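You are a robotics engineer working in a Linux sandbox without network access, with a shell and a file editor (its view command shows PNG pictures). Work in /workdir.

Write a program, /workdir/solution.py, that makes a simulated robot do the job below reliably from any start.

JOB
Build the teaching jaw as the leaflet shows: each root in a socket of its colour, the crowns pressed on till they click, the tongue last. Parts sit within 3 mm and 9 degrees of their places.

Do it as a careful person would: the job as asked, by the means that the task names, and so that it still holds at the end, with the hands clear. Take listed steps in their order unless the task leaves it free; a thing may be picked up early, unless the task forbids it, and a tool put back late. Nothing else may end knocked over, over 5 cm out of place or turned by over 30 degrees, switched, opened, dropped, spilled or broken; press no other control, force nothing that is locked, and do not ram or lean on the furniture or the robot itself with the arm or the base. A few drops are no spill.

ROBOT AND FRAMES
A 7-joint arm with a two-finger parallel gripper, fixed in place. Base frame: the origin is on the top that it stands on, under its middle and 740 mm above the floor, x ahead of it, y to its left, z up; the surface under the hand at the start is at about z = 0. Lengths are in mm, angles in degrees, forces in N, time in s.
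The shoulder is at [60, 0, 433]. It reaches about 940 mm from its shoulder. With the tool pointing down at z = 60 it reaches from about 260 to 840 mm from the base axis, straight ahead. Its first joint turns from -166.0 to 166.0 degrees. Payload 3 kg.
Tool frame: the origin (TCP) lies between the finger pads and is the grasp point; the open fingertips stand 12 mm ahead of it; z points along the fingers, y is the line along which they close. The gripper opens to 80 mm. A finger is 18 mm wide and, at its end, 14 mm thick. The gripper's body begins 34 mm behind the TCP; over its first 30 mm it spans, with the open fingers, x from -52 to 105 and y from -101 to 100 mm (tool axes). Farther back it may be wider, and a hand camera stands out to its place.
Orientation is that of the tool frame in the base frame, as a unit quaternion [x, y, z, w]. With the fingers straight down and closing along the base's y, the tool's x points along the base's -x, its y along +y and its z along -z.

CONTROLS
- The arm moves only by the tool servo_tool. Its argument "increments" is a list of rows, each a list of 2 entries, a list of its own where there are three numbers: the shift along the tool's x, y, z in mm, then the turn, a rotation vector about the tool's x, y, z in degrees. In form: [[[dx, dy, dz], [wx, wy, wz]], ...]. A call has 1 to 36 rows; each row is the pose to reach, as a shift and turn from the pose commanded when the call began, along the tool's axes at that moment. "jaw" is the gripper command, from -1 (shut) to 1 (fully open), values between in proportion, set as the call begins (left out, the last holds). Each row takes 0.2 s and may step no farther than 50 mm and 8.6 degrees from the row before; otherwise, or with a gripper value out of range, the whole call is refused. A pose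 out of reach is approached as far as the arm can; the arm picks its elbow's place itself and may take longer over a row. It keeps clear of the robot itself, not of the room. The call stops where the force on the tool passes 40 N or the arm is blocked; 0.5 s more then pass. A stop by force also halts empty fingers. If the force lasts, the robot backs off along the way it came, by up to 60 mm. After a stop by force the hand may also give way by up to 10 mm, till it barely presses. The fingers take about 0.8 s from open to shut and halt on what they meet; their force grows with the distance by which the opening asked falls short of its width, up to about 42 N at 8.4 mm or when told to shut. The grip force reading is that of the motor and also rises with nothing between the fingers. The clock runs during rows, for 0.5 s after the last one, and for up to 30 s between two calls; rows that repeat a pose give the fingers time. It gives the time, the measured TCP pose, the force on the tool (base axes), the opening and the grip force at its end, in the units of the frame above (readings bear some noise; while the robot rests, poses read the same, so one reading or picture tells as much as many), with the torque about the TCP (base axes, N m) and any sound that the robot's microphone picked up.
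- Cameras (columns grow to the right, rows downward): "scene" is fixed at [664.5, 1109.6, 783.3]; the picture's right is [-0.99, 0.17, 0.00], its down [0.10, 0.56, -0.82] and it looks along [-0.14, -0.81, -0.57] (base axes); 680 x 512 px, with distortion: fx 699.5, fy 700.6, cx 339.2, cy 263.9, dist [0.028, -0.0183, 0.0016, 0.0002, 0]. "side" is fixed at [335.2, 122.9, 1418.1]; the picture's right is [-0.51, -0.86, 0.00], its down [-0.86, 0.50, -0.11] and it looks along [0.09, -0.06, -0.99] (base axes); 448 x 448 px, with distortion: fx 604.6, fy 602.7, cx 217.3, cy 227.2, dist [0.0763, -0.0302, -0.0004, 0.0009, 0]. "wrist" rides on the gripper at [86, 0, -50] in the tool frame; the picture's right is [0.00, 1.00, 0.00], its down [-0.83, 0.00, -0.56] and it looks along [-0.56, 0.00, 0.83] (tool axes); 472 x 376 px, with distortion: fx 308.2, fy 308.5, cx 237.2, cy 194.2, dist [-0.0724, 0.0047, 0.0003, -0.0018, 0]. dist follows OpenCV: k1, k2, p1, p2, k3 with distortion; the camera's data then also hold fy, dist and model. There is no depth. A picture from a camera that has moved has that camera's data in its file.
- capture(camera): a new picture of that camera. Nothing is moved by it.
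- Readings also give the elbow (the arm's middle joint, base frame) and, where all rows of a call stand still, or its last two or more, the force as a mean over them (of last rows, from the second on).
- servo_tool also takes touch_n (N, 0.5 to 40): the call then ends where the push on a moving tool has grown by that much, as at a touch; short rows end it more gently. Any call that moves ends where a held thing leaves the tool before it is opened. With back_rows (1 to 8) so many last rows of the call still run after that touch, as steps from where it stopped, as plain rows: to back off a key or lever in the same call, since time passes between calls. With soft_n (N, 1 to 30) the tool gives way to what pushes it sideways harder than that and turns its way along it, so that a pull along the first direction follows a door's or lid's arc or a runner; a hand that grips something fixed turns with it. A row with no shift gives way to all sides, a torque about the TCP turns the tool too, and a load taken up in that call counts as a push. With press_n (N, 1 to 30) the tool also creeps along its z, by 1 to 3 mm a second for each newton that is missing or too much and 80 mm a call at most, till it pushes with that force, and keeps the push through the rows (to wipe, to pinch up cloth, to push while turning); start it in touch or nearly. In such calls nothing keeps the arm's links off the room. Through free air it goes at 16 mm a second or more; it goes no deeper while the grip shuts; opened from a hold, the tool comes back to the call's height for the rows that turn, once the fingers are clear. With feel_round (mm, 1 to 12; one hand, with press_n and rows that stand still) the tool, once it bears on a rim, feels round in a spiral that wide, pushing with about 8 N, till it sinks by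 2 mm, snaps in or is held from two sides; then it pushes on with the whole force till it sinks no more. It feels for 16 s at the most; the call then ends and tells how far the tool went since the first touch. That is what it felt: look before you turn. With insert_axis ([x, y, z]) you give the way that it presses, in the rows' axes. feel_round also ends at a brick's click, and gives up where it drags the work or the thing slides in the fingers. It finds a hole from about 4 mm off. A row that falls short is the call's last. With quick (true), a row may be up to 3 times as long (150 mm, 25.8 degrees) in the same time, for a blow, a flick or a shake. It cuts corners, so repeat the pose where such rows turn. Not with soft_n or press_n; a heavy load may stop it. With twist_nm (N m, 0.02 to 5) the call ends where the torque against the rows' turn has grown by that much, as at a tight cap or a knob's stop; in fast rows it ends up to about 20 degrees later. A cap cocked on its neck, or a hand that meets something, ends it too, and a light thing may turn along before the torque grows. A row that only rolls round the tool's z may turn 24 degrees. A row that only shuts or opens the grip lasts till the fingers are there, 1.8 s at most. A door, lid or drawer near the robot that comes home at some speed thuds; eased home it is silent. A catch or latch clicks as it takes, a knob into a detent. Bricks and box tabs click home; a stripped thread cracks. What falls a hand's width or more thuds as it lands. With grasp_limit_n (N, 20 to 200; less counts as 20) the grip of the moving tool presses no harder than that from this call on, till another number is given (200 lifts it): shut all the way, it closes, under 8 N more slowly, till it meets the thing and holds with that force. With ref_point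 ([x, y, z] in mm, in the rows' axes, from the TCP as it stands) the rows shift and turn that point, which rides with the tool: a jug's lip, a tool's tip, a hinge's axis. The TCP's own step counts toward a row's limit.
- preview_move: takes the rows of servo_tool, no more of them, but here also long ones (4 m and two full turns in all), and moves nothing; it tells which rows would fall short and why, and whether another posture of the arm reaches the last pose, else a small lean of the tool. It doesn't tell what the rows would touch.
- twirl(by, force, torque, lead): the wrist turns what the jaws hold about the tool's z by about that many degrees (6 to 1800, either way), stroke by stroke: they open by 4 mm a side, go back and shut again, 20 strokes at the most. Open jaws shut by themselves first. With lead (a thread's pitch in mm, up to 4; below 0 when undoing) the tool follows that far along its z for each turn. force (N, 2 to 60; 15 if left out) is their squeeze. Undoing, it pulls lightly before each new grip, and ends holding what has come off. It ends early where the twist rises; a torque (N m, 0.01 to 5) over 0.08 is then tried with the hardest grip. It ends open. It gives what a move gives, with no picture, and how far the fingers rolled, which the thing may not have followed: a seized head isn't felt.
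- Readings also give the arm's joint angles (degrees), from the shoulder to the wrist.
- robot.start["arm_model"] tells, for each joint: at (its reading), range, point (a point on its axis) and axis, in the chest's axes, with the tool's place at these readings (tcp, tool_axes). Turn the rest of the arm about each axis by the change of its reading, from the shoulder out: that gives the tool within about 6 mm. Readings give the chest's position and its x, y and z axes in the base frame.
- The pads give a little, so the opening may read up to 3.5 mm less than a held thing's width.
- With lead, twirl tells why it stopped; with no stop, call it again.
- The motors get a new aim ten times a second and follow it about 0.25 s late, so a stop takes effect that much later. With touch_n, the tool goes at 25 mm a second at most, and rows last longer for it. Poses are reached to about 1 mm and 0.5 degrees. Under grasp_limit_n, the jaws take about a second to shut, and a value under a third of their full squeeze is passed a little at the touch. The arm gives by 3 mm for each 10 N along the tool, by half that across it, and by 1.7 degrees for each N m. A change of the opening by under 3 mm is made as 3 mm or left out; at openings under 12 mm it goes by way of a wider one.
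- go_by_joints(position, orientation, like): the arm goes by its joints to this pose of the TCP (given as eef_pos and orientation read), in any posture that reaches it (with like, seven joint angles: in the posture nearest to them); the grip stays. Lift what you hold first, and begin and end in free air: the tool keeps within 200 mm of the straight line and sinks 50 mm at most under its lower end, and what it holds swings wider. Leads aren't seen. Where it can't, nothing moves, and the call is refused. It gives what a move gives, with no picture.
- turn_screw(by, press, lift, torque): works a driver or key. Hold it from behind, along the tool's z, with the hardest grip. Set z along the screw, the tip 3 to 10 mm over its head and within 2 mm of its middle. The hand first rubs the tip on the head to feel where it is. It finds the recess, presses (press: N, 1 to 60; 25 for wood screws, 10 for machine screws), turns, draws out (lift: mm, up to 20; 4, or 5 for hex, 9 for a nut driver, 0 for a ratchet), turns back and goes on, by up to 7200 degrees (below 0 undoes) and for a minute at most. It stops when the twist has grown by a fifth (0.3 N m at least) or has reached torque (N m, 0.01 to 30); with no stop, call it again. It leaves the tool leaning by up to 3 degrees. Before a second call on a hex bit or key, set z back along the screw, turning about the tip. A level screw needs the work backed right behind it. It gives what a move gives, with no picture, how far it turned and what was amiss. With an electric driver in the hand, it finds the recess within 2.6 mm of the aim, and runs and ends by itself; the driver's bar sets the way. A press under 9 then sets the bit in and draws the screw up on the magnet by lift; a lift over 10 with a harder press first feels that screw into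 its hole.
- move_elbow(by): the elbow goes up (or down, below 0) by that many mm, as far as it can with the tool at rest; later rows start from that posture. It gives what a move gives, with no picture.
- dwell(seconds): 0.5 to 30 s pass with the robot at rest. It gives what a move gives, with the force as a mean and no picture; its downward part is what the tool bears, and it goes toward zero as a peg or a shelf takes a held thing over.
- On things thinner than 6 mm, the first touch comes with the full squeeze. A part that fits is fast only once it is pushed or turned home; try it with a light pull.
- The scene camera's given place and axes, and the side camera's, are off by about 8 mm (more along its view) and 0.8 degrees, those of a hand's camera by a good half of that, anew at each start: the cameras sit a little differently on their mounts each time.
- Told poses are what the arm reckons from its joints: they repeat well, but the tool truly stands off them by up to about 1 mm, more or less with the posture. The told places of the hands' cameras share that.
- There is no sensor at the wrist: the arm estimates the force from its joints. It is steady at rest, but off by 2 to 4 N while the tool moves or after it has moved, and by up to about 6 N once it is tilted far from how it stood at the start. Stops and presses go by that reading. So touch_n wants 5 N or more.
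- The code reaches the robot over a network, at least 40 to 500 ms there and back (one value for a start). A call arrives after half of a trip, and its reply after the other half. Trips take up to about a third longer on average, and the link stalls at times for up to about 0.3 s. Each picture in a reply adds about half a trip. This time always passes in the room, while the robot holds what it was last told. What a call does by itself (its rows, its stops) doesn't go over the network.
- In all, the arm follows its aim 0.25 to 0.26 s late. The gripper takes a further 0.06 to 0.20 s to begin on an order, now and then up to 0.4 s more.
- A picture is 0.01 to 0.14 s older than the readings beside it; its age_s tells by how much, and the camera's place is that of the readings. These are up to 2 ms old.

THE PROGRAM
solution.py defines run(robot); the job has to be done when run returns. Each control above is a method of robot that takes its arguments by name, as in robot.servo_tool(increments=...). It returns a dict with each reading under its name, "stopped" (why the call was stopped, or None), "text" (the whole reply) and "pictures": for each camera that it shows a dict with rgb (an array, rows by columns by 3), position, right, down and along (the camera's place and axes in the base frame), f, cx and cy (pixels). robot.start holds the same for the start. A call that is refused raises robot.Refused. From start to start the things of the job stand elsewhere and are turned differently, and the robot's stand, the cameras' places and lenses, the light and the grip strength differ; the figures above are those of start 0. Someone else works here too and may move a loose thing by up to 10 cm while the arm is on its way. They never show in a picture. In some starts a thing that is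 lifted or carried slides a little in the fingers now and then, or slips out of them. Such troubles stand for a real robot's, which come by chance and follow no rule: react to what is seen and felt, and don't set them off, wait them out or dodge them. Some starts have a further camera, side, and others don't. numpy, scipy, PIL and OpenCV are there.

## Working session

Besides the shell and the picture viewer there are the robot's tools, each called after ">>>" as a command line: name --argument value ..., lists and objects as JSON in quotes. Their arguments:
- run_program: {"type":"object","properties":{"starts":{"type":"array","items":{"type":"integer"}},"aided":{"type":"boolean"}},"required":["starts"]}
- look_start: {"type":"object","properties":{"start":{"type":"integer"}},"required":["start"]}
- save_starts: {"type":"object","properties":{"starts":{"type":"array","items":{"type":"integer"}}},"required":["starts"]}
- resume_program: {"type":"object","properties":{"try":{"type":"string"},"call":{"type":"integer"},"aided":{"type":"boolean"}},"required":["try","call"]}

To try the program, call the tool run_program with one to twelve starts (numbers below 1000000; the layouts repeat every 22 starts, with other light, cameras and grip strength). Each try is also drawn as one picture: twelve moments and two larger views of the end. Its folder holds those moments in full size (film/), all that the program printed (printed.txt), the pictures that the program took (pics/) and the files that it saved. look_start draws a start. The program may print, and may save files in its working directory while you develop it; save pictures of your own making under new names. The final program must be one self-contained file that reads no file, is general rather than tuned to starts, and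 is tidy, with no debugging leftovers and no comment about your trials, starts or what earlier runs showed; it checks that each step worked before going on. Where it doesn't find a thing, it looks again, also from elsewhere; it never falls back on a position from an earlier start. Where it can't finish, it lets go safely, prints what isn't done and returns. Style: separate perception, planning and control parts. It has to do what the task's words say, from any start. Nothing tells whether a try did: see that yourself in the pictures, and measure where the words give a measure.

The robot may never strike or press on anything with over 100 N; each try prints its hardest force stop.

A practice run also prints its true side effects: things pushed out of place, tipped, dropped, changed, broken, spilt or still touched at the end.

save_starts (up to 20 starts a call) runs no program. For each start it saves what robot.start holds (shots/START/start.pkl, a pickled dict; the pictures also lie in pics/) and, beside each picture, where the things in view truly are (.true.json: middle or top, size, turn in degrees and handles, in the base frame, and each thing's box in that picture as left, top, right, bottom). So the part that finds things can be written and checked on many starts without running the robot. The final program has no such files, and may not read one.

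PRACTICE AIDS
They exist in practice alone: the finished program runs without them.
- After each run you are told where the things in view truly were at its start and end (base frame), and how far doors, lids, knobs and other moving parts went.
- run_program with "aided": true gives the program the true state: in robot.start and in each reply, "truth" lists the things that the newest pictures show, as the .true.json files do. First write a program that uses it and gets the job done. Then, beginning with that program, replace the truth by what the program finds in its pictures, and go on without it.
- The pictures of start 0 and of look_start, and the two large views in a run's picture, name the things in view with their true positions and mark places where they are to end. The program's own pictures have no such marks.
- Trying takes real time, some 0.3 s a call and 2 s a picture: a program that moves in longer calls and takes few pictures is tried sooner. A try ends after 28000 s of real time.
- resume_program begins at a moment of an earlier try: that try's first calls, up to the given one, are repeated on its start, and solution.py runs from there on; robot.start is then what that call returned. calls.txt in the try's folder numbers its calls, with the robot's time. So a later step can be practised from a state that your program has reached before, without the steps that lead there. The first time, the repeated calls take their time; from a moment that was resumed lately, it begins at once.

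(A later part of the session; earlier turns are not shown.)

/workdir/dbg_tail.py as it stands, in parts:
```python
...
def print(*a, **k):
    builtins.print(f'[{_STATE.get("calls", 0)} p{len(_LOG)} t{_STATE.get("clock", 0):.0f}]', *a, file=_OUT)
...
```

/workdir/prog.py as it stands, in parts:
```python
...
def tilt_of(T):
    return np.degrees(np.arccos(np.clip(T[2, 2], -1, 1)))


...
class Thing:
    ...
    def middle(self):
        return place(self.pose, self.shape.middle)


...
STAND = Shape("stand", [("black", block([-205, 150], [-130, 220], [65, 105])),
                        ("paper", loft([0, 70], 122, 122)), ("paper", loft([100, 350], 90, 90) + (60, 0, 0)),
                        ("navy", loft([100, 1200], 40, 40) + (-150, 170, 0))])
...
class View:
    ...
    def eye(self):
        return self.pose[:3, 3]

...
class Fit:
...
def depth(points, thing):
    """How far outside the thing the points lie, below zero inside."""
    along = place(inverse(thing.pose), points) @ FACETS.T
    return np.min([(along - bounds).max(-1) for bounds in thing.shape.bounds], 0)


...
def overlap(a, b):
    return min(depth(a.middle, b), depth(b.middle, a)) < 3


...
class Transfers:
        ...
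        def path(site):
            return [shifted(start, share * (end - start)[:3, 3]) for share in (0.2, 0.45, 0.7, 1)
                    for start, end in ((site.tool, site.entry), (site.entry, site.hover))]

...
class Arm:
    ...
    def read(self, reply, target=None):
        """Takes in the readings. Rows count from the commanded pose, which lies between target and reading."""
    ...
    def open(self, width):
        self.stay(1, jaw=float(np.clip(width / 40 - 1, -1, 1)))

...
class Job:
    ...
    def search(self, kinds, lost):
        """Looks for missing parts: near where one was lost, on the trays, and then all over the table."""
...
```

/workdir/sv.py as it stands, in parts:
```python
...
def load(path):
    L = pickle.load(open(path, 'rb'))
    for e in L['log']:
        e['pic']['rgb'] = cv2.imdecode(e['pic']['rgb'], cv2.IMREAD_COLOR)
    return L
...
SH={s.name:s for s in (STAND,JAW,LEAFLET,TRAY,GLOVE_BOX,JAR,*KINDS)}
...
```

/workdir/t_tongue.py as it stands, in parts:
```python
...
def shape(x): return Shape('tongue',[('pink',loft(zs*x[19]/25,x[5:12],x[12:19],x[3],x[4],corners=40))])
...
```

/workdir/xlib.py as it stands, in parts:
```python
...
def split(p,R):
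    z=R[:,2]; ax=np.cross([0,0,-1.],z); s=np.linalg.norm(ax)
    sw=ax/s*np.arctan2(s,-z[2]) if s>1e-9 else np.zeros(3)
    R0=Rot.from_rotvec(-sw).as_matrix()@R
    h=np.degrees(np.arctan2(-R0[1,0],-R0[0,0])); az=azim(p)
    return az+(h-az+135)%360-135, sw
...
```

View /workdir/v/a.png

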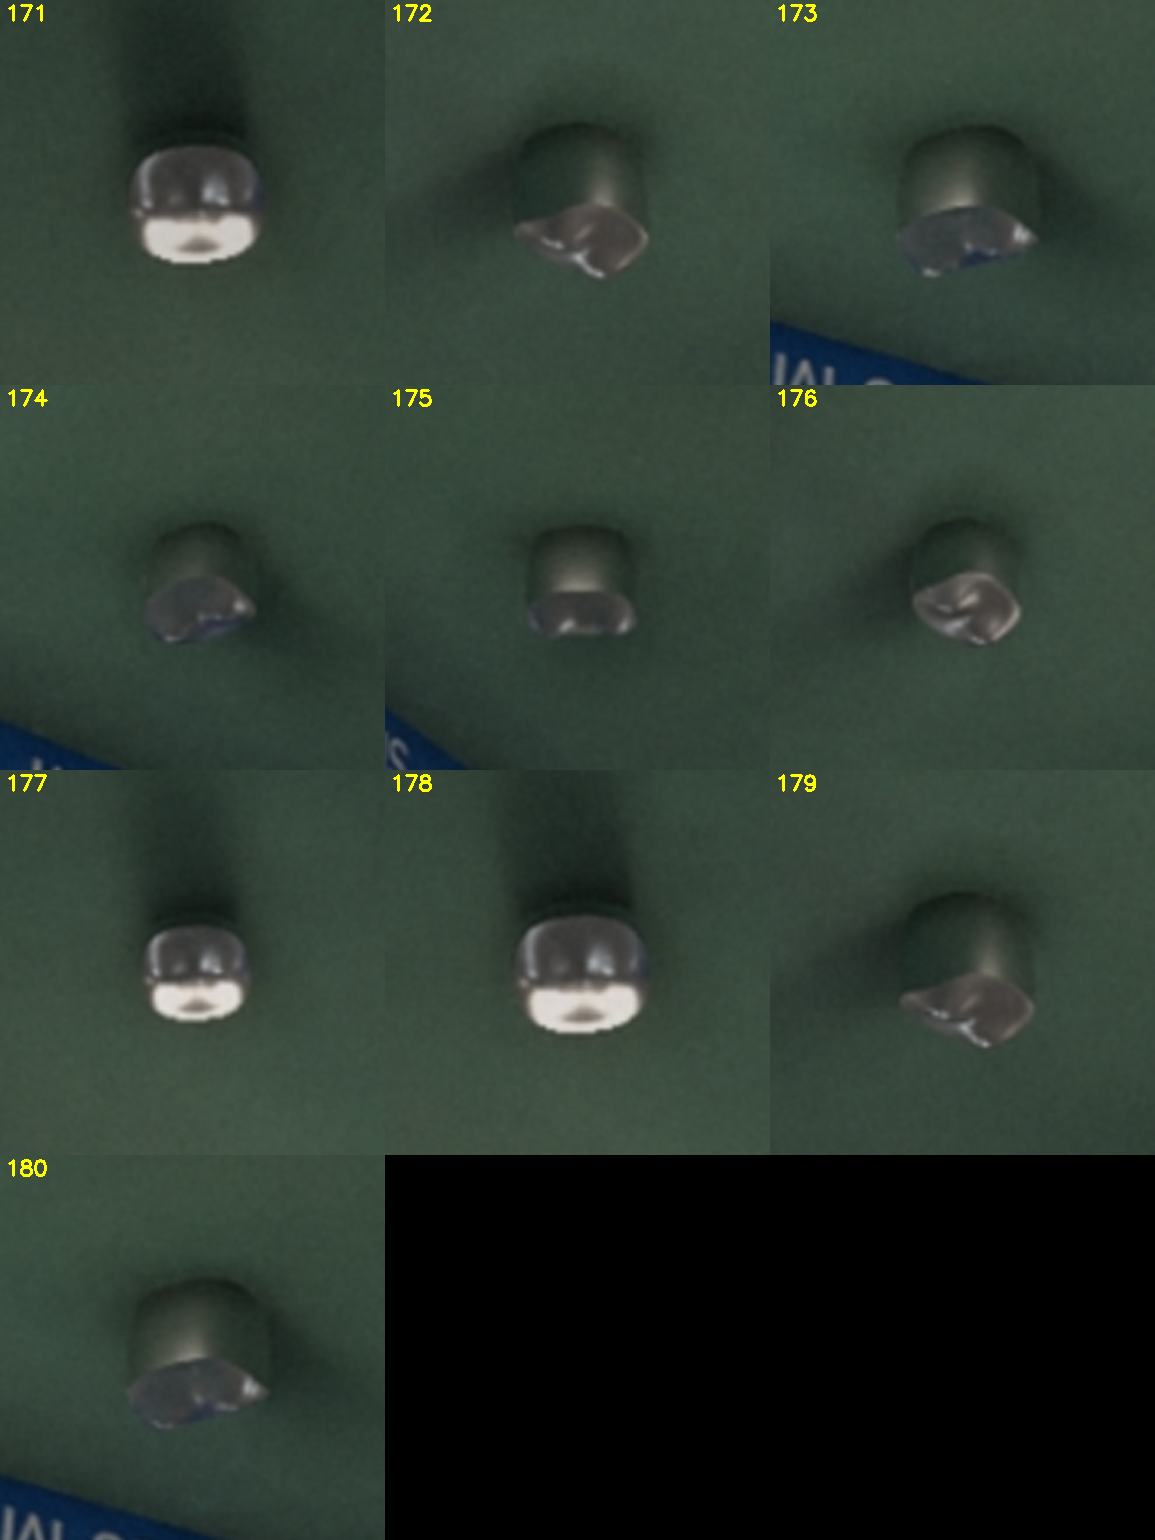

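```bash
cd /workdir && cat src/20_view.py src/21_fit.py
```

```text
# ======================================================================================
# Perception: pictures
# ======================================================================================

CAMERA_PITCH = 34.18
CAMERA_MOUNT = pose((86, 0, -50), (0, -CAMERA_PITCH, 0)) @ pose(turn=(0, 0, 90))
FINGER_ROW = 265

# Tones are log brightness, redness and blueness, balanced so that the table has TABLE_TONE. A colour runs from a pale
# to a full (redness, blueness), within a tolerance, and between two brightnesses.
TABLE_TONE = np.array([4.55, -0.26, -0.10], np.float32)
PALETTE = {"table": ((-0.27, -0.03), (-0.24, -0.18), 0.06, (0, 9)),
           "paper": ((-0.01, 0.01), (0.09, -0.05), 0.06, (3.9, 9)),
           "grey": ((-0.01, 0.01), (0.09, -0.01), 0.04, (4.1, 9)),
           "white": ((-0.03, 0.02), (0.05, -0.05), 0.04, (4.7, 9)),
           "metal": ((-0.08, 0.02), (0.01, -0.01), 0.05, (3.7, 5.2)),
           "black": ((-0.14, -0.08), (0.05, -0.03), 0.06, (0, 3.9)),
           "hollow": ((-0.10, 0.05), (0.50, -1.30), 0.25, (0, 4.8)),
           "ivory": ((-0.01, -0.10), (0.18, -0.17), 0.045, (4.2, 9)),
           "gold": ((0.10, -0.40), (0.30, -1.20), 0.12, (0, 9)),
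           "olive": ((-0.15, -0.40), (0.15, -1.00), 0.14, (0, 4.6)),
           "yellow": ((0.11, -0.42), (0.22, -1.30), 0.08, (0, 9)),
           "orange": ((0.30, -0.28), (0.68, -0.85), 0.085, (0, 9)),
           "red": ((0.38, -0.10), (1.15, -0.14), 0.06, (0, 9)),
           "pink": ((0.35, 0.03), (0.80, 0.09), 0.055, (0, 9)),
           "purple": ((0.07, 0.21), (0.38, 0.68), 0.075, (0, 9)),
           "blue": ((-0.18, 0.27), (-0.60, 0.50), 0.10, (0, 9)),
           "navy": ((-0.20, 0.42), (-1.00, 0.62), 0.11, (0, 9)),
           "green": ((-0.39, -0.33), (-0.82, -0.52), 0.08, (0, 9))}


def likeness(tones, colour):
    """How well balanced tones match a colour, from 0 to 1."""
    pale, full, tolerance, (darkest, brightest) = PALETTE[colour]
    run = np.subtract(full, pale, dtype=np.float32)
    offset = tones[..., 1:] - np.float32(pale)
    offset -= (offset @ run / (run @ run)).clip(0, 1)[..., None] * run
    beyond = tones[..., 0] - tones[..., 0].clip(darkest, brightest)
    return np.exp(-((offset[..., 0] ** 2 + offset[..., 1] ** 2) / tolerance ** 2 + (beyond / 0.15) ** 2) / 2)


class Camera:
    """A camera's lens, and what has been measured of how its told place is off."""

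    def __init__(self, picture):
        self.K = np.array([[picture["f"], 0, picture["cx"]], [0, picture.get("fy", picture["f"]), picture["cy"]],
                           [0, 0, 1.0]])
        self.size = picture["rgb"].shape[1::-1]
        distortion = np.array(picture.get("dist", np.zeros(5)), float)
        self.maps = cv2.initUndistortRectifyMap(self.K, distortion, None, self.K, self.size, cv2.CV_32FC1)
        self.correction = np.eye(4)
        self.offsets = []
        self.cast = np.zeros(3, np.float32)

    def balance(self, views):
        """Measures the colour cast on the table, which fills most of the views."""
        tones = np.vstack([view.raw[::4, ::4].reshape(-1, 3) for view in views])
        for reach in (0.16, 0.1, 0.08):
            table = np.linalg.norm((tones - self.cast - TABLE_TONE)[:, 1:], axis=1) < reach
            if table.mean() > 0.02:
                self.cast = np.median(tones[table], 0) - TABLE_TONE


class View:
    """An undistorted picture as log brightness, redness and blueness, and the place it was taken from."""

    def __init__(self, camera, picture, tool=None, gap=None):
        self.camera, self.gap = camera, gap
        self.told = pose(picture["position"])
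        axes = np.transpose([picture["right"], picture["down"], picture["along"]])
        self.told[:3, :3] = Rotation.from_matrix(axes).as_matrix()
        if tool is not None:
            camera.offsets.append(tool[:3, 3] - self.tool[:3, 3])
            self.told = shifted(self.told, np.mean(camera.offsets[-30:], 0))
        rgb = cv2.remap(picture["rgb"].astype(np.float32), *camera.maps, cv2.INTER_CUBIC,
                        borderMode=cv2.BORDER_REPLICATE)
        red, green, blue = cv2.split(np.log(cv2.GaussianBlur(rgb.clip(0), (0, 0), 0.5) + 12))
        self.raw = np.dstack([(red + green + blue) / 3, red - green, blue - green])
        self.settle()

    def settle(self):
        """Takes up the camera's correction, and masks the fingers."""
        self.pose = self.told @ self.camera.correction
        self.usable = np.pad(np.ones(np.subtract(self.raw.shape[:2], 4), np.uint8), 2)
        if self.gap is not None:
            finger = np.vstack([block([-10, 10], [-1, 16], [13, -10]), block([-12, 12], [0, 30], [-25])])
            for side in (-1, 1):
                self.paint(self.usable, place(self.tool, (finger + (0, self.gap / 2, 0)) * (1, side, 1)), 0)

    @property
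    def tool(self):
        return self.told @ inverse(CAMERA_MOUNT)

    @property
    def eye(self):
        return self.pose[:3, 3]

    def project(self, points):
        rays = place(inverse(self.pose), points) @ self.camera.K.T
        return rays[..., :2] / np.maximum(rays[..., 2:], 1e-3)

    def tones(self, pixels):
        return sample(self.raw, pixels) - self.camera.cast

    def paint(self, image, corners, value):
        """Fills the silhouette of a convex body."""
        hull = cv2.convexHull(np.clip(self.project(corners) * 16, -1e6, 1e6).astype(np.int32))
        cv2.fillConvexPoly(image, hull, value, shift=4)

    def cover(self, image, thing, value):
        for piece in thing.shape.pieces:
            self.paint(image, place(thing.pose, piece), value)

    def sees(self, points):
        return sample(self.usable, self.project(points)) > 0

    def faces(self, thing):
        corners, enough = thing.shape.corners, 0.1 if thing.shape in KINDS else 0.3
        return self.sees(place(thing.pose, corners[::len(corners) // 24 + 1])).mean() > enough


def sample(image, pixels):
    """The image's values at these pixels, and zero outside it."""
    count = pixels.size // 2
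    width = min(max(count, 1), 4096)
    rows = np.zeros((-(-max(count, 1) // width) * width, 2), np.float32)
    rows[:count] = pixels.reshape(-1, 2).clip(-9, 9999)
    values = cv2.remap(image, rows.reshape(-1, width, 2), None, cv2.INTER_LINEAR)
    return values.reshape(len(rows), -1)[:count].reshape(pixels.shape[:-1] + image.shape[2:])


def blocked(eyes, points, T, bounds):
    """Which lines of sight pass through one of the convex pieces with these bounds at pose T."""
    eyes, points = place(inverse(T), eyes), place(inverse(T), points)
    slope = ((points - eyes) @ FACETS.T)[..., None, :] + 1e-9
    crossing = (bounds - (eyes @ FACETS.T)[..., None, :]) / slope
    enter = np.where(slope < 0, crossing, 0).max(-1)
    leave = np.where(slope > 0, crossing, 0.997).min(-1)
    return (enter < np.minimum(leave, 0.997)).any(-1)


def hidden(eye, points, things):
    """Which points lie behind or inside one of the things."""
    result = np.zeros(len(points), bool)
    sight = unit(points - eye)
    for thing in things:
        near = np.linalg.norm(np.cross(sight, thing.middle - eye), axis=1) < thing.shape.radius
        if near.any():
            result[near] |= blocked(eye, points[near], thing.pose, thing.shape.bounds)
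    return result


# ======================================================================================
# Perception: fitting a shape's outline to the edges in several views
# ======================================================================================

FIXED = (0.01,) * 6
UPRIGHT = (30, 30, 0.01, 0.01, 0.01, 60)
FREE = (30, 30, 30, 60, 60, 60)


def outline(view, thing, others, step):
    """Visible points of the thing's outline, their outward normals in the picture and their pieces' numbers."""
    shape = thing.shape
    bodies = np.split(place(thing.pose, shape.corners), np.cumsum([len(piece) for piece in shape.pieces])[:-1])
    points, normals, numbers, hulls = [], [], [], []
    for number, corners in enumerate(bodies):
        pixels = view.project(corners).clip(-3000, 3000)
        hull = cv2.convexHull(pixels.astype(np.float32), returnPoints=False)[:, 0]
        after = np.append(hull[1:], hull[0])
        sides = pixels[after] - pixels[hull]
        lengths = np.hypot(*sides.T) + 1e-9
        outward = sides[:, ::-1] * (1, -1) / lengths[:, None]
        ends = np.cumsum(lengths)
        along = np.arange(step / 2, ends[-1], step)
        side = np.searchsorted(ends, along)
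        share = ((ends[side] - along) / lengths[side])[:, None]
        points.append(share * corners[hull[side]] + (1 - share) * corners[after[side]])
        normals.append(outward[side])
        numbers.append(np.full(len(side), number))
        hulls.append((outward, (outward * pixels[hull]).sum(1)))
    points, normals, numbers = np.vstack(points), np.vstack(normals), np.concatenate(numbers)
    colours = np.array(shape.colours)
    shown = view.sees(points) & (colours[numbers] != "mirror")
    points, normals, numbers = points[shown], normals[shown], numbers[shown]
    beside = view.project(points) + 0.7 * normals
    covered = np.zeros(len(points), bool)
    for number, (outward, offsets) in enumerate(hulls):
        inside = ((beside @ outward.T - offsets).max(1) < 0.3) & (numbers != number) & ~covered
        unlike = inside & (colours[numbers] != colours[number])
        if unlike.any():
            inside[unlike] = blocked(view.eye, points[unlike], thing.pose, shape.bounds[number:number + 1])
        covered |= inside
    covered[~covered] = hidden(view.eye, points[~covered], others)
    return points[~covered], normals[~covered], numbers[~covered]


def edges(view, pixels, normals, colours, spread):
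    """For each outline point: how far out the likeliest edge lies (pixels), and how clear it is (0 to 1)."""
    reach = int(2 * max(2, 2.5 * spread)) + 5
    offsets = np.arange(-reach, reach + 1) / 2
    profiles = view.tones(pixels[:, None] + offsets[:, None] * normals[:, None])
    slopes = ndimage.gaussian_filter1d(profiles, 1.3, axis=1, order=1, mode="nearest")
    slope = np.linalg.norm(slopes * (2, 3.5, 3.5), axis=2)
    clear = slope / (slope + 0.1)
    rating = clear ** 2 * np.exp(-(offsets / spread) ** 2 / 4.5)
    rating[:, 1:-1] *= (slope[:, 1:-1] >= slope[:, :-2]) & (slope[:, 1:-1] > slope[:, 2:])
    rating = rating[:, 3:-3]
    for colour in set(colours):
        rows = colours == colour
        like = likeness(profiles[rows], colour)
        rating[rows] *= (0.25 + like[:, :-6]) * (1.25 - like[:, 6:])
    rows, best = np.arange(len(pixels)), rating.argmax(1) + 3
    before, at, after = (slope[rows, best + k] for k in (-1, 0, 1))
    fine = np.clip((before - after) / (2 * (before - 2 * at + after) - 1e-9), -0.5, 0.5)
    return offsets[best] + fine / 2, clear[rows, best] * (rating.max(1) > 0)


@dataclass(eq=False)
class Fit:
    thing: Thing
    support: float = 0.0
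    paint: float = 0.0
    count: int = 0

    @property
    def score(self):
        return self.support * self.paint * self.count / (self.count + 40)

    @property
    def plainness(self):
        """Like the score, for a thing whose kind isn't in question: its colours count for less."""
        return self.support * self.paint ** (1 / 3)


def fit(thing, views, spreads, slack=UPRIGHT, others=(), axes=np.eye(3), calibrate=False):
    """Moves the thing till its outline lies on the edges in the views.

    The spreads say, round by round, how many mm off it may still be. The slack says how freely it shifts along and
    turns about the axes. Every view may be off by a little, as the arm's readings are; with calibrate, the place of
    the camera on its mount is found as well. The implant mirrors what is around it, so its colour counts for less.
    """
    thing = Thing(thing.shape, thing.pose)
    views = [view for view in views if view.faces(thing)]
    if not views:
        return Fit(thing)
    mount = np.array([4, 4, 8, 0.6, 0.6, 0.6]) * (1 if calibrate else 1e-4)
    give = np.concatenate([slack, mount, np.full(3 * len(views), 0.35)])
    state = np.zeros(len(give))
    for spread in spreads:
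        rows, misses, weights, tolerances, paints = [], [], [], [], []
        for k, view in enumerate(views):
            columns = slice(12 + 3 * k, 15 + 3 * k)
            eye, turned, f = view.eye, view.pose[:3, :3], view.camera.K[0, 0]
            scale = f / np.linalg.norm(thing.middle - eye)
            seen = Thing(thing.shape, shifted(thing.pose, state[columns]))
            points, normals, numbers = outline(view, seen, others, max(2.0, thing.shape.radius * scale / 25))
            if len(points) < 6:
                continue
            pixels, colours = view.project(points), np.array(thing.shape.colours)[numbers]
            miss, clear = edges(view, pixels, normals, colours, max(0.8, spread * scale))
            local = (points - eye) @ turned
            pull = np.c_[normals, -(normals * local[:, :2]).sum(1) / local[:, 2]] * f / local[:, 2:]
            row = np.zeros((len(points), len(give)))
            row[:, columns] = pull @ turned.T
            row[:, :3] = row[:, columns] @ axes
            row[:, 3:6] = np.radians(np.cross(points - thing.middle, row[:, columns])) @ axes
            row[:, 6:12] = -np.c_[pull, np.radians(np.cross(local, pull))]
            rows.append(row), misses.append(miss), weights.append(clear)
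            tolerances.append(np.full(len(miss), max(0.8, spread * scale)))
            inner = view.tones(pixels - normals * max(1.6, 1.2 * scale))
            paints += [(colour, likeness(inner[colours == colour], colour)) for colour in set(colours)]
        if not rows:
            return Fit(thing)
        J, miss, clear, tolerance = np.vstack(rows), *map(np.concatenate, (misses, weights, tolerances))
        step = np.zeros(len(give))
        for _ in range(4):
            weighted = J.T * (clear ** 2 / (1 + ((miss - J @ step) / (0.6 * tolerance)) ** 2) / tolerance)
            step = np.linalg.solve(weighted @ J + np.diag(give ** -2), weighted @ miss - state / give ** 2)
        state += step
        about = pose(thing.middle)
        thing.pose = about @ pose(axes @ step[:3], axes @ step[3:6]) @ inverse(about) @ thing.pose
        if calibrate:
            views[0].camera.correction = views[0].camera.correction @ pose(step[6:9], step[9:12])
            for view in views:
                view.settle()
    support = np.mean(clear * np.exp(-((miss - J @ step) / (0.8 * tolerance)) ** 2))
    by_colour = [np.concatenate([like for its, like in paints if its == colour]) for colour in dict(paints)]
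    paint = np.mean([(like.sum() + 1) / (len(like) + 2) for like in by_colour])
    return Fit(thing, support, paint ** 0.5 if thing.shape is IMPLANT else paint, len(miss))
```

```bash
cd /workdir && export OMP_NUM_THREADS=1 && cat > t_tmp.py <<'EOF'
from sv import *
import re,os
kind=sys.argv[1]
for d in sorted(glob.glob('runs/02[23]_start*')):
    name=os.path.basename(d)
    L=pickle.load(open(d+'/log.pkl','rb'))['log']
    txt=open(d+'/out.txt').read()
    real=[np.array([float(x) for x in m.split()]) for m in re.findall(r'\] '+kind+r' \[([^\]]*)\] yaw',txt)]
    if name=='023_start62' and kind=='steel crown': real=[np.array([828,310,9.])]
    seen={}
    for i,e in enumerate(L):
        for (n,T),s,p,c in e['sightings']:
            if n==kind and c!=100: seen.setdefault((round(s,3),round(p,3),c),(i,T))
    out=[];ph=[]
    for (s,p,c),(i,T) in seen.items():
        f=Fit(Thing(SH[kind],T),s,p,c)
        isreal=any(np.linalg.norm((f.thing.middle-r)[:2])<10 for r in real)
        (out if isreal else ph).append((f.score,f'{s:.2f}/{p:.2f}/{c}={f.score:.2f}@z{f.thing.middle[2]:.0f}t{tilt_of(T):.0f}'))
    print(name[4:],'REAL',*[t for _,t in out[:3]],'| PH',len(ph),*[t for _,t in sorted(ph)[::-1][:3]])
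EOF
python t_tmp.py "steel crown"
```

```text
start46 REAL 0.35/0.70/211=0.21@z10t0 0.57/0.79/151=0.36@z10t0 0.53/0.79/231=0.36@z10t0 | PH 0
start48 REAL 0.27/0.59/232=0.14@z16t73 0.51/0.44/177=0.18@z10t0 0.58/0.54/147=0.25@z10t0 | PH 16 0.37/0.57/146=0.16@z27t137 0.26/0.74/124=0.15@z12t27 0.24/0.77/124=0.14@z16t49
start51 REAL 0.24/0.54/183=0.11@z10t0 0.56/0.77/147=0.33@z10t0 0.55/0.67/158=0.29@z10t0 | PH 4 0.34/0.76/151=0.21@z13t25 0.28/0.77/158=0.17@z10t0 0.30/0.62/302=0.16@z24t81
start53 REAL 0.41/0.67/211=0.23@z10t0 0.52/0.73/180=0.31@z10t0 0.48/0.67/137=0.25@z10t0 | PH 3 0.43/0.47/132=0.15@z23t117 0.46/0.36/146=0.13@z27t116 0.25/0.74/58=0.11@z10t0
start54 REAL 0.34/0.71/208=0.21@z10t0 0.45/0.80/156=0.29@z10t0 0.53/0.88/140=0.36@z10t0 | PH 5 0.32/0.90/231=0.24@z24t25 0.21/0.79/110=0.12@z31t40 0.24/0.58/70=0.09@z26t0
start55 REAL | PH 27 0.60/0.80/193=0.40@z10t0 0.61/0.77/191=0.39@z10t0 0.62/0.75/173=0.38@z10t0
start56 REAL 0.33/0.78/199=0.22@z10t0 0.56/0.88/137=0.39@z10t0 | PH 10 0.35/1.39/308=0.43@z27t79 0.29/0.85/245=0.21@z28t75 0.32/0.76/231=0.20@z26t95
start57 REAL 0.24/0.63/207=0.13@z10t0 0.46/0.77/170=0.28@z10t0 0.53/0.74/119=0.29@z10t0 | PH 26 0.32/0.86/221=0.23@z9t68 0.28/0.90/187=0.21@z10t0 0.30/0.78/232=0.20@z24t74
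start58 REAL 0.34/0.70/215=0.20@z10t0 0.53/0.74/144=0.31@z10t0 0.51/0.80/136=0.32@z10t0 | PH 2 0.32/0.61/204=0.17@z13t85 0.23/0.73/327=0.15@z10t89
start59 REAL 0.36/0.70/187=0.21@z10t0 0.56/0.85/150=0.37@z10t0 0.53/0.88/166=0.38@z10t0 | PH 1 0.60/0.45/95=0.19@z24t98
start60 REAL 0.31/0.64/198=0.17@z10t0 0.53/0.70/182=0.30@z10t0 0.55/0.86/149=0.37@z10t0 | PH 3 0.26/0.68/224=0.15@z31t72 0.32/0.51/217=0.14@z36t99 0.32/0.50/112=0.12@z31t41
start61 REAL 0.30/0.68/196=0.17@z10t0 0.49/0.65/168=0.26@z10t0 0.46/0.69/149=0.25@z10t0 | PH 4 0.29/0.57/250=0.14@z14t100 0.29/0.56/209=0.14@z15t52 0.33/0.51/189=0.14@z15t43
start48 REAL 0.26/0.40/226=0.09@z14t65 0.52/0.42/178=0.18@z10t0 0.52/0.46/144=0.19@z10t0 | PH 3 0.19/0.75/339=0.13@z19t73 0.65/0.19/112=0.09@z17t69 0.17/0.82/68=0.09@z10t0
start54 REAL 0.30/0.70/202=0.17@z10t0 0.46/0.76/153=0.28@z10t0 0.29/0.74/207=0.18@z10t0 | PH 7 0.31/0.88/175=0.22@z9t11 0.31/0.85/173=0.21@z10t0 0.26/0.91/271=0.20@z25t96
start62 REAL 0.37/0.44/189=0.14@z8t7 0.46/0.32/161=0.12@z10t0 0.47/0.55/169=0.21@z10t0 | PH 102 0.31/1.26/448=0.36@z19t73 0.50/0.90/59=0.27@z25t123 0.39/0.81/151=0.25@z24t151
start63 REAL 0.32/0.69/179=0.18@z10t0 0.37/0.68/213=0.21@z10t0 0.46/0.79/181=0.30@z10t0 | PH 24 0.58/0.57/61=0.20@z17t32 0.32/0.72/169=0.19@z14t58 0.36/0.63/176=0.18@z12t42
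start64 REAL 0.25/0.72/190=0.15@z10t0 0.42/0.77/170=0.26@z10t0 0.51/0.78/140=0.31@z10t0 | PH 3 0.16/0.72/155=0.09@z26t0 0.38/0.32/115=0.09@z17t51 0.19/0.82/42=0.08@z10t0
start65 REAL 0.35/0.72/205=0.21@z10t0 0.53/0.79/145=0.33@z10t0 | PH 2 0.28/0.67/86=0.13@z31t18 0.30/0.58/102=0.12@z30t24
start66 REAL 0.39/0.78/212=0.25@z10t0 0.53/0.72/141=0.29@z10t0 0.50/0.87/139=0.34@z10t0 | PH 1 0.41/0.83/19=0.11@z12t88
start67 REAL 0.33/0.71/196=0.19@z10t0 0.49/0.76/160=0.30@z10t0 0.53/0.78/143=0.32@z10t0 | PH 2 0.20/0.76/58=0.09@z10t0 0.20/0.77/52=0.09@z10t0
start68 REAL 0.33/0.68/200=0.18@z10t0 0.52/0.69/156=0.28@z10t0 0.47/0.78/166=0.30@z10t0 | PH 1 0.19/0.72/61=0.08@z10t0
start69 REAL 0.45/0.59/204=0.22@z10t0 0.64/0.68/152=0.34@z10t0 0.50/0.73/156=0.29@z10t0 | PH 0
start70 REAL 0.38/0.46/172=0.14@z10t0 0.53/0.46/165=0.20@z10t0 0.50/0.51/139=0.20@z10t0 | PH 1 0.24/0.81/415=0.18@z20t79
start71 REAL 0.31/0.73/199=0.19@z10t0 0.54/0.80/146=0.34@z10t0 | PH 0
```

```bash
cd /workdir && cat src/10_shapes.py | sed -n 1,200p
```

```text
# ======================================================================================
# The kit: every thing is a set of convex pieces, each of one colour
# ======================================================================================

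FACETS = unit(np.array([d for d in itertools.product((-1, 0, 1), repeat=3) if any(d)]
                       + [(x, y, 0) for x in (-2, -1, 1, 2) for y in (-2, -1, 1, 2) if abs(x) != abs(y)]
                       + [(0, -3 ** 0.5, 1), (0, 3 ** 0.5, -1)], float))
ROOT_FOOT, RIM_HEIGHT, TRAY_HEIGHT, TRAY_FLOOR, HOLE_HALF = 18.0, 42.6, 16.0, 4.0, 13.0


class Shape:
    def __init__(self, name, pieces):
        self.name = name
        self.colours = [colour for colour, _ in pieces]
        self.pieces = [corners for _, corners in pieces]
        self.bounds = np.array([(corners @ FACETS.T).max(0) for corners in self.pieces])
        self.corners = np.vstack(self.pieces)
        low, high = self.corners.min(0), self.corners.max(0)
        self.middle, self.half = (low + high) / 2, (high - low) / 2
        self.radius = np.linalg.norm(self.corners - self.middle, axis=1).max()


class Kind(Shape):
    """A part to be fitted: how high it is held, where it goes, and whether it goes in one way round only."""

    def __init__(self, name, pieces, grip, places, foot=ROOT_FOOT, keyed=False):
        super().__init__(name, pieces)
        self.grip, self.keyed = grip, keyed
        self.seats = [flat(x, y, foot, yaw) for x, y, yaw in places]
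        self.rooted = foot == ROOT_FOOT


@dataclass(eq=False)
class Thing:
    shape: Shape
    pose: np.ndarray

    @property
    def middle(self):
        return place(self.pose, self.shape.middle)


def loft(z, x, y, power=2.0, taper=0.0, shift=0.0, corners=32):
    """Corners of a body through level rings, given their heights and half sizes; a high power squares them."""
    angle = (np.arange(corners) + 0.5) * 2 * np.pi / corners
    u, v = (np.sign(w) * np.abs(w) ** (2 / power) for w in (np.cos(angle), np.sin(angle)))
    z, x, y, shift = (column[:, None] for column in np.broadcast_arrays(np.atleast_1d(z), x, y, shift))
    return np.stack([u * (x - taper * v * y), shift + v * y, z + 0 * u], -1).reshape(-1, 3)


def block(x, y, z):
    return lattice(x, y, z).reshape(-1, 3).astype(float)


def root(colour, x, y, taper=0.0):
    inset = np.array([2.5, 1.2, 0, 0])
    return [(colour, loft([0, 2.4, 7, 24.6], x - inset, y - inset, 14, taper, corners=16))]


def cusps(colour, x, y, base, top, size):
    heights = [base, (base + 3 * top) / 4, top]
    hill = loft(heights, size[0] * np.array([1, 0.52, 0.18]), size[1] * np.array([1, 0.52, 0.18]), corners=12)
    return [(colour, hill + (dx, dy, 0)) for dx in sorted({-x, x}) for dy in (-y, y)]


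def crown(colours, z, x, y, power, hills, mouth):
    """A crown's side, its ends, which on metal look unlike the side, the mouth of its hollow, and its cusps."""
    side, end = colours
    cap = loft([z[-1], z[-1] + 1], [x[-1], x[-1] - 0.4], [y[-1], y[-1] - 0.4], power)
    return [(side, loft(z, x, y, power)), (end, cap), (end, loft([-0.1, 0], x[0] - 0.6, y[0] - 0.6, power)),
            ("hollow", loft([-0.2, -0.1], *mouth, 14, corners=16))] + cusps(end, *hills)


def stump(colour, collar, power, peg):
    return [(colour, loft([24.6, 27], *collar, power)),
            (colour, loft([27, 36.8, 38.5], peg[0] - np.array([0, 0, 1.1]), peg[1] - np.array([0, 0, 1.1]), 14,
                          corners=16))]


# The sockets along the arch: place (x, y, yaw) in the jaw's frame, colour, and half sizes and taper of the rim.
HALF_ARCH = [(-92.4, 54.6, -80.2), (-86.2, 23.2, -77.7), (-78.0, -9.7, -73.2), (-68.8, -36.5, -66.8),
             (-58.5, -57.3, -59.0), (-44.8, -75.05, -43.6), (-27.8, -86.3, -24.1), (-9.5, -91.25, -7.55)]
ARCH = HALF_ARCH + [(-x, y, -yaw) for x, y, yaw in HALF_ARCH[::-1]]
ARCH_COLOURS = ("purple orange red yellow yellow green blue blue "
                "blue blue green yellow black orange metal purple").split()
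RIM_SIZES = {"blue": (8.0, 9.85, 0.13), "green": (9.4, 11.55, 0.13), "yellow": (10.45, 12.45, 0),
             "black": (9.7, 11.3, 0), "orange": (15.15, 13.4, 0), "red": (14.95, 13.3, 0),
             "metal": (12.0, 10.45, 0), "purple": (13.3, 11.7, 0)}


def sockets(colour):
    return [spot for spot, its in zip(ARCH, ARCH_COLOURS) if its == colour]


def gum():
    spots = [(-95.9, 75.0, -81)] + ARCH + [(95.9, 75.0, 81)]
    widths = np.array([21, 22.1, 23.7, 23.5, 21.2, 20.4, 19.2, 17.7, 17.5])
    slices = [place(flat(x, y, 0, yaw), loft([12, 34.5, 42.3], 0, width - np.array([0, 2.4, 4.5]), 14, corners=8))
              for (x, y, yaw), width in zip(spots, np.r_[widths, widths[::-1]])]
    return [("pink", np.vstack(pair)) for pair in zip(slices, slices[1:])]


RIMS = Shape("socket rims", [
    (colour, place(flat(x, y, 0, yaw), loft(RIM_HEIGHT, *RIM_SIZES[colour][:2], 12, RIM_SIZES[colour][2])))
    for (x, y, yaw), colour in zip(ARCH, ARCH_COLOURS)])
JAW = Shape("jaw", [("grey", loft([0, 12], 119.4, 115.2, 15, shift=-2.6, corners=48)),
                    ("pink", loft([12, 27, 30], [24.1, 25.3, 22.8], [44.6, 45.9, 43.4], 2.6, shift=21.2)),
                    ("pink", loft([30, 39], 7, 20.4, 40, 0.105, 21, corners=8))] + gum())
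TRAY = Shape("tray", [("grey", loft([0, TRAY_HEIGHT], 54.7, 106.3, 20, corners=48))])
HOLES = {TRAY: block([-27, 27], [-78, -26, 26, 78], [TRAY_FLOOR]), JAW: [(x, y, ROOT_FOOT) for x, y, _ in ARCH]}
LEAFLET = Shape("leaflet", [("paper", place(pose((0, 0, 1), (-30, 0, 0)), block([-211, 211], [0, 2], [0, 298]))),
                            ("paper", block([-211, 211], [0, 193], [0, 3]))])
GLOVE_BOX = Shape("glove box", [("navy", block([-110, 110], [-57.5, 57.5], [0, 56]))])
JAR = Shape("jar", [("green", loft([0, 41], 31, 31))])
BYSTANDERS = [LEAFLET, GLOVE_BOX, JAR]
STAND = Shape("stand", [("black", block([-205, 150], [-130, 220], [65, 105])),
                        ("paper", loft([0, 70], 122, 122)), ("paper", loft([100, 350], 90, 90) + (60, 0, 0)),
                        ("navy", loft([100, 1200], 40, 40) + (-150, 170, 0))])

INCISOR = Kind("incisor", root("blue", 4.7, 6.1, 0.135) + [("ivory", loft(
    [24.6, 27.5, 30, 34, 39, 44, 48, 49.7], [5.9, 6.6, 7.2, 7.7, 8.3, 8.5, 8.3, 7.6],
    [7.4, 8.4, 8.6, 8.4, 6.8, 4.3, 1.9, 0.9], 2.5, shift=[0, 0, 0, 0, -0.55, -1.3, -1.9, -1.8]))],
    38.0, sockets("blue"), keyed=True)
CANINE = Kind("canine", root("green", 5.9, 7.75, 0.13) + [("ivory", loft(
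    [24.6, 27.5, 30, 35, 40, 44, 48, 51, 52.4], [7.3, 8.0, 8.6, 9.7, 10.1, 9.3, 6.6, 3.1, 0.5],
    [9.3, 10.25, 10.55, 10.3, 8.9, 6.9, 4.5, 2.5, 1.0], 2.45, shift=[0, 0, 0, 0, -0.3, -0.8, -1.3, -1.6, -1.9]))],
    38.0, sockets("green"), keyed=True)
PREMOLAR = Kind("premolar", root("yellow", 7.05, 8.45) + [("ivory", loft(
    [24.5, 27.5, 31, 36, 41, 44.1], [9.15, 9.96, 10.4, 10.6, 10.4, 9.6], [10.5, 11.4, 11.9, 12.1, 11.9, 11.6], 2.43))]
    + cusps("ivory", 0, 7.2, 44.3, 48, (7.9, 5.4)), 39.0, sockets("yellow"))
MOLAR = Kind("molar", root("orange", 11.45, 9.8) + [("ivory", loft(
    [24.6, 27.6, 30.5, 35, 39, 42.3], [14.05, 15.05, 15.5, 15.8, 15.6, 15.2], [13.15, 14.2, 14.6, 14.85, 14.65, 14.1],
    3.1))] + cusps("ivory", 7.3, 7.0, 42.6, 46.5, (7.2, 7.0)), 39.0, sockets("orange"))
WISDOM = Kind("wisdom tooth", root("purple", 9.55, 8.05) + [("ivory", loft(
    [24.5, 27.5, 30, 34, 38, 40], [12.25, 13.4, 13.8, 13.9, 13.7, 13.4], [11.4, 12.45, 12.9, 13.0, 12.8, 12.45],
    3.05))] + cusps("ivory", 6.5, 6.4, 41.1, 44.2, (6.1, 5.9)), 39.0, sockets("purple"))
IMPLANT = Kind("implant", [("metal", loft([0, 2, 16], [5.2, 6.7, 6.7], [5.2, 6.7, 6.7], corners=16)),
                           ("metal", loft([16, 24.6], 8.6, 6.5, 14, corners=16))]
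               + stump("metal", (13.8, 12.9), 3, (7.7, 6.25)), 41.0, sockets("metal"))
PREMOLAR_STUMP = Kind("premolar stump", root("black", 6.6, 8.1) + stump("ivory", (9.2, 10.5), 2.43, (5.65, 6.9)),
                      41.0, sockets("black"))
MOLAR_STUMP = Kind("molar stump", root("red", 11.4, 9.8) + stump("ivory", (13.8, 12.9), 3, (9.9, 8.95)),
                   41.0, sockets("red"))
WHITE_CROWN = Kind("white crown", crown(
    ("white", "white"), [0, 3, 7, 11, 13.8], [14.1, 15.3, 15.8, 15.6, 15.25], [13.2, 14.3, 14.8, 14.6, 14.25], 3.1,
    (7.3, 7.0, 15, 18.2, (7.2, 7.0)), (7.85, 6.4)), 14.5, sockets("metal"), 45.3)
STEEL_CROWN = Kind("steel crown", crown(
    ("mirror", "metal"), [0, 3, 8, 14.7], [9.2, 10.0, 10.4, 9.95], [10.5, 11.4, 11.9, 11.15], 2.5,
    (0, 6.75, 15.7, 20, (7.55, 4.9)), (5.8, 7.05)), 14.5, sockets("black"), 45.3)
GOLD_CROWN = Kind("gold crown", crown(
    ("olive", "gold"), [0, 3, 7, 13.8], [13.6, 14.7, 15.1, 15.2], [12.8, 13.9, 14.3, 14.2], 3.0,
    (7.3, 6.8, 14.8, 18, (6.95, 6.45)), (10.05, 9.1)), 14.5, sockets("red"), 45.3)
TONGUE = Kind("tongue", [("pink", loft([0, 2, 10, 15.2, 19.2, 22.7, 25.3], [22.6, 24.6, 24.8, 23.7, 21.1, 14.5, 6],
                                       [47.1, 49.7, 49.8, 48, 44.4, 35.1, 20], 2.48, -0.072, corners=40))],
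              15.0, [(0, 21.2, 0)], 30.0, keyed=True)

# The leaflet's steps, in three stages: the roots, the crowns and the tongue.
STAGES = [[[INCISOR], [CANINE], [PREMOLAR], [MOLAR], [WISDOM], [IMPLANT, PREMOLAR_STUMP, MOLAR_STUMP]],
          [[WHITE_CROWN, STEEL_CROWN, GOLD_CROWN]],
          [[TONGUE]]]
KINDS = [kind for stage in STAGES for step in stage for kind in step]
CROWN_OF = {IMPLANT: WHITE_CROWN, PREMOLAR_STUMP: STEEL_CROWN, MOLAR_STUMP: GOLD_CROWN}
MOUTHS = {kind: Shape("mouth", [("hollow", kind.pieces[kind.colours.index("hollow")])]) for kind in CROWN_OF.values()}

FINGERTIP = 12


def vacancy(kind, number):
    """What shows at a seat while it is empty, in the jaw's frame: a socket's rim, a stump's top or the tongue's peg."""
    if kind.rooted:
        at = np.argmin([np.hypot(*(kind.seats[number][:2, 3] - spot[:2])) for spot in ARCH])
        return Shape("rim", [(RIMS.colours[at], RIMS.pieces[at])])
    if kind is TONGUE:
        return Shape("peg", [(JAW.colours[2], JAW.pieces[2])])
    under = next(its for its in CROWN_OF if CROWN_OF[its] is kind)
    return Shape("stump's top", [(under.colours[k], place(under.seats[0], under.pieces[k])) for k in (-2, -1)])


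@functools.cache
def hand_balls(gap):
    """The hand as balls (x, y, z, radius) in the tool's frame; the fingers come first."""
    def balls(radius, x, y, z):
        points = block(x, y, z)
        return np.c_[points, np.full(len(points), radius)]

    finger = np.vstack([balls(0.5, [-8.5, 8.5], [0.5, 13.5], [11.5]),
                        balls(2, [-7, -2.3, 2.3, 7], [2, 7, 12], [10, 5, 0]),
                        balls(4, [-5, 0, 5], [4, 12], [-6, -12]), balls(6, [-4, 4], [7, 18], [-20, -28])])
    finger[:, 1] += gap / 2
    return np.vstack([finger, finger * (1, -1, 1, 1),
                      balls(10, [-11, 11], np.linspace(-91, 91, 17), [-44]),
                      balls(26, [0], np.linspace(-76, 76, 7), [-62, -85]),
                      balls(7, [-46, -36], [-11, 0, 11], [-48, -60, -72]),
                      balls(18, [91], [-7, 7], [-58]), balls(14, [60], [0], [-78]),
                      balls(50, [0], [0], [-125, -165]), balls(58, [0], [0], [-205, -245])])


FINGER_BALLS = int((hand_balls(0)[:, 2] > -30).sum())
```

```bash
cd /workdir && export OMP_NUM_THREADS=1 && cat > t_tmp.py <<'EOF'
from sv import *
import re,os,collections
for kind in sys.argv[1:]:
  C=collections.defaultdict(list)
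  for d in sorted(glob.glob('runs/02[23]_start*')):
    name=os.path.basename(d)
    L=pickle.load(open(d+'/log.pkl','rb'))['log']
    txt=open(d+'/out.txt').read()
    lines=txt.split('\n'); real=[]
    for k,l in enumerate(lines):
        m=re.search(r'\] '+kind+r' \[([^\]]*)\] yaw',l)
        if m and any('hold' in x for x in lines[k+1:k+4]): real.append(np.array([float(x) for x in m.group(1).split()]))
    if name=='023_start62' and kind=='steel crown': real=[np.array([828,310,9.])]
    if not real: continue
    seen={}
    for i,e in enumerate(L):
        for (n,T),s,p,c in e['sightings']:
            if n==kind and c!=100: seen.setdefault((round(s,3),round(p,3),c),(i,T))
    for (s,p,c),(i,T) in seen.items():
        f=Fit(Thing(SH[kind],T),s,p,c)
        isreal=any(np.linalg.norm((f.thing.middle-r)[:2])<12 for r in real)
        e=L[i]; fx=[Thing(SH[a],b) for a,b in e['fixtures']+[e['jaw']]]+[Thing(STAND,np.eye(4))]
        near=min(fx,key=lambda t:depth(f.thing.middle,t)); dd=depth(f.thing.middle,near)
        shared=any(n!=kind and overlap(Thing(SH[n],T2),f.thing) and Fit(None,s2,p2,c2).score>f.score for (n,T2),s2,p2,c2 in e['sightings'])
        C['REAL' if isreal else 'second' if shared else 'ph', near.shape.name if dd<22 else 'open', 'tumbled' if tilt_of(T)>10 else 'upright'].append(f.score)
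  print(kind)
  for k in sorted(C): print('  ',k,len(C[k]),np.percentile(C[k],[0,25,50,75,90,100]).round(2))
EOF
python t_tmp.py "steel crown" implant "white crown" "premolar stump" "gold crown" incisor
```

```text
steel crown
   ('REAL', 'open', 'tumbled') 3 [0.09 0.11 0.14 0.16 0.17 0.18]
   ('REAL', 'open', 'upright') 81 [0.11 0.2  0.26 0.31 0.35 0.4 ]
   ('ph', 'jaw', 'tumbled') 28 [0.08 0.09 0.11 0.13 0.18 0.36]
   ('ph', 'leaflet', 'tumbled') 1 [0.14 0.14 0.14 0.14 0.14 0.14]
   ('ph', 'leaflet', 'upright') 2 [0.09 0.09 0.09 0.09 0.09 0.09]
   ('ph', 'open', 'tumbled') 22 [0.08 0.11 0.14 0.16 0.17 0.19]
   ('ph', 'open', 'upright') 15 [0.08 0.09 0.09 0.11 0.17 0.36]
   ('ph', 'tray', 'tumbled') 79 [0.08 0.11 0.13 0.16 0.19 0.43]
   ('ph', 'tray', 'upright') 21 [0.08 0.09 0.09 0.1  0.13 0.14]
   ('second', 'leaflet', 'tumbled') 1 [0.09 0.09 0.09 0.09 0.09 0.09]
   ('second', 'open', 'tumbled') 16 [0.08 0.14 0.17 0.19 0.21 0.23]
   ('second', 'open', 'upright') 20 [0.08 0.09 0.12 0.18 0.2  0.21]
   ('second', 'tray', 'tumbled') 12 [0.08 0.11 0.12 0.2  0.21 0.24]
   ('second', 'tray', 'upright') 5 [0.08 0.08 0.09 0.09 0.11 0.12]
implant
   ('REAL', 'open', 'tumbled') 10 [0.1  0.13 0.15 0.16 0.18 0.21]
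   ('REAL', 'open', 'upright') 57 [0.08 0.29 0.34 0.37 0.39 0.41]
   ('REAL', 'tray', 'upright') 11 [0.23 0.3  0.32 0.34 0.34 0.35]
   ('ph', 'jaw', 'tumbled') 2 [0.09 0.1  0.11 0.13 0.13 0.14]
   ('ph', 'leaflet', 'tumbled') 1 [0.08 0.08 0.08 0.08 0.08 0.08]
   ('ph', 'open', 'tumbled') 15 [0.08 0.11 0.12 0.14 0.16 0.19]
   ('ph', 'open', 'upright') 100 [0.08 0.09 0.1  0.12 0.13 0.21]
   ('ph', 'tray', 'tumbled') 18 [0.08 0.09 0.12 0.13 0.14 0.16]
   ('ph', 'tray', 'upright') 7 [0.08 0.2  0.26 0.29 0.31 0.33]
   ('second', 'jaw', 'tumbled') 2 [0.08 0.09 0.09 0.1  0.1  0.1 ]
   ('second', 'jaw', 'upright') 1 [0.09 0.09 0.09 0.09 0.09 0.09]
   ('second', 'leaflet', 'upright') 1 [0.11 0.11 0.11 0.11 0.11 0.11]
   ('second', 'open', 'tumbled') 7 [0.08 0.09 0.21 0.21 0.21 0.21]
   ('second', 'open', 'upright') 13 [0.08 0.09 0.1  0.11 0.12 0.15]
   ('second', 'tray', 'tumbled') 6 [0.08 0.1  0.11 0.13 0.15 0.17]
   ('second', 'tray', 'upright') 16 [0.08 0.1  0.11 0.12 0.14 0.16]
white crown
   ('REAL', 'open', 'tumbled') 1 [0.21 0.21 0.21 0.21 0.21 0.21]
   ('REAL', 'open', 'upright') 76 [0.19 0.31 0.36 0.4  0.43 0.47]
   ('ph', 'jaw', 'tumbled') 6 [0.09 0.09 0.13 0.17 0.18 0.18]
   ('ph', 'jaw', 'upright') 2 [0.08 0.09 0.09 0.1  0.1  0.1 ]
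   ('ph', 'leaflet', 'tumbled') 3 [0.25 0.27 0.29 0.3  0.31 0.32]
   ('ph', 'open', 'tumbled') 5 [0.08 0.09 0.1  0.12 0.19 0.23]
   ('ph', 'open', 'upright') 9 [0.08 0.09 0.12 0.36 0.36 0.37]
   ('ph', 'tray', 'tumbled') 8 [0.08 0.09 0.12 0.13 0.17 0.25]
   ('ph', 'tray', 'upright') 11 [0.08 0.1  0.11 0.12 0.13 0.14]
   ('second', 'open', 'tumbled') 3 [0.15 0.16 0.18 0.18 0.18 0.19]
   ('second', 'open', 'upright') 4 [0.08 0.08 0.09 0.1  0.11 0.11]
   ('second', 'tray', 'tumbled') 35 [0.08 0.1  0.11 0.14 0.15 0.17]
   ('second', 'tray', 'upright') 5 [0.08 0.1  0.1  0.1  0.13 0.14]
premolar stump
   ('REAL', 'open', 'upright') 63 [0.19 0.27 0.34 0.38 0.42 0.45]
   ('REAL', 'tray', 'upright') 24 [0.08 0.19 0.24 0.29 0.39 0.45]
gold crown
   ('REAL', 'open', 'upright') 88 [0.21 0.33 0.42 0.45 0.47 0.5 ]
   ('ph', 'open', 'tumbled') 1 [0.09 0.09 0.09 0.09 0.09 0.09]
   ('ph', 'open', 'upright') 11 [0.22 0.37 0.46 0.47 0.48 0.49]
   ('ph', 'tray', 'tumbled') 1 [0.08 0.08 0.08 0.08 0.08 0.08]
   ('second', 'jaw', 'tumbled') 1 [0.1 0.1 0.1 0.1 0.1 0.1]
incisor
   ('REAL', 'jaw', 'tumbled') 2 [0.24 0.28 0.32 0.36 0.39 0.4 ]
   ('REAL', 'open', 'tumbled') 8 [0.33 0.4  0.43 0.44 0.49 0.53]
   ('REAL', 'open', 'upright') 142 [0.16 0.27 0.37 0.46 0.49 0.55]
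   ('REAL', 'tray', 'tumbled') 2 [0.19 0.2  0.21 0.23 0.23 0.24]
   ('REAL', 'tray', 'upright') 92 [0.09 0.21 0.29 0.35 0.42 0.49]
   ('ph', 'open', 'upright') 3 [0.26 0.3  0.35 0.4  0.43 0.45]
   ('ph', 'tray', 'tumbled') 2 [0.36 0.37 0.38 0.39 0.39 0.39]
   ('ph', 'tray', 'upright') 5 [0.16 0.17 0.28 0.31 0.34 0.36]
```

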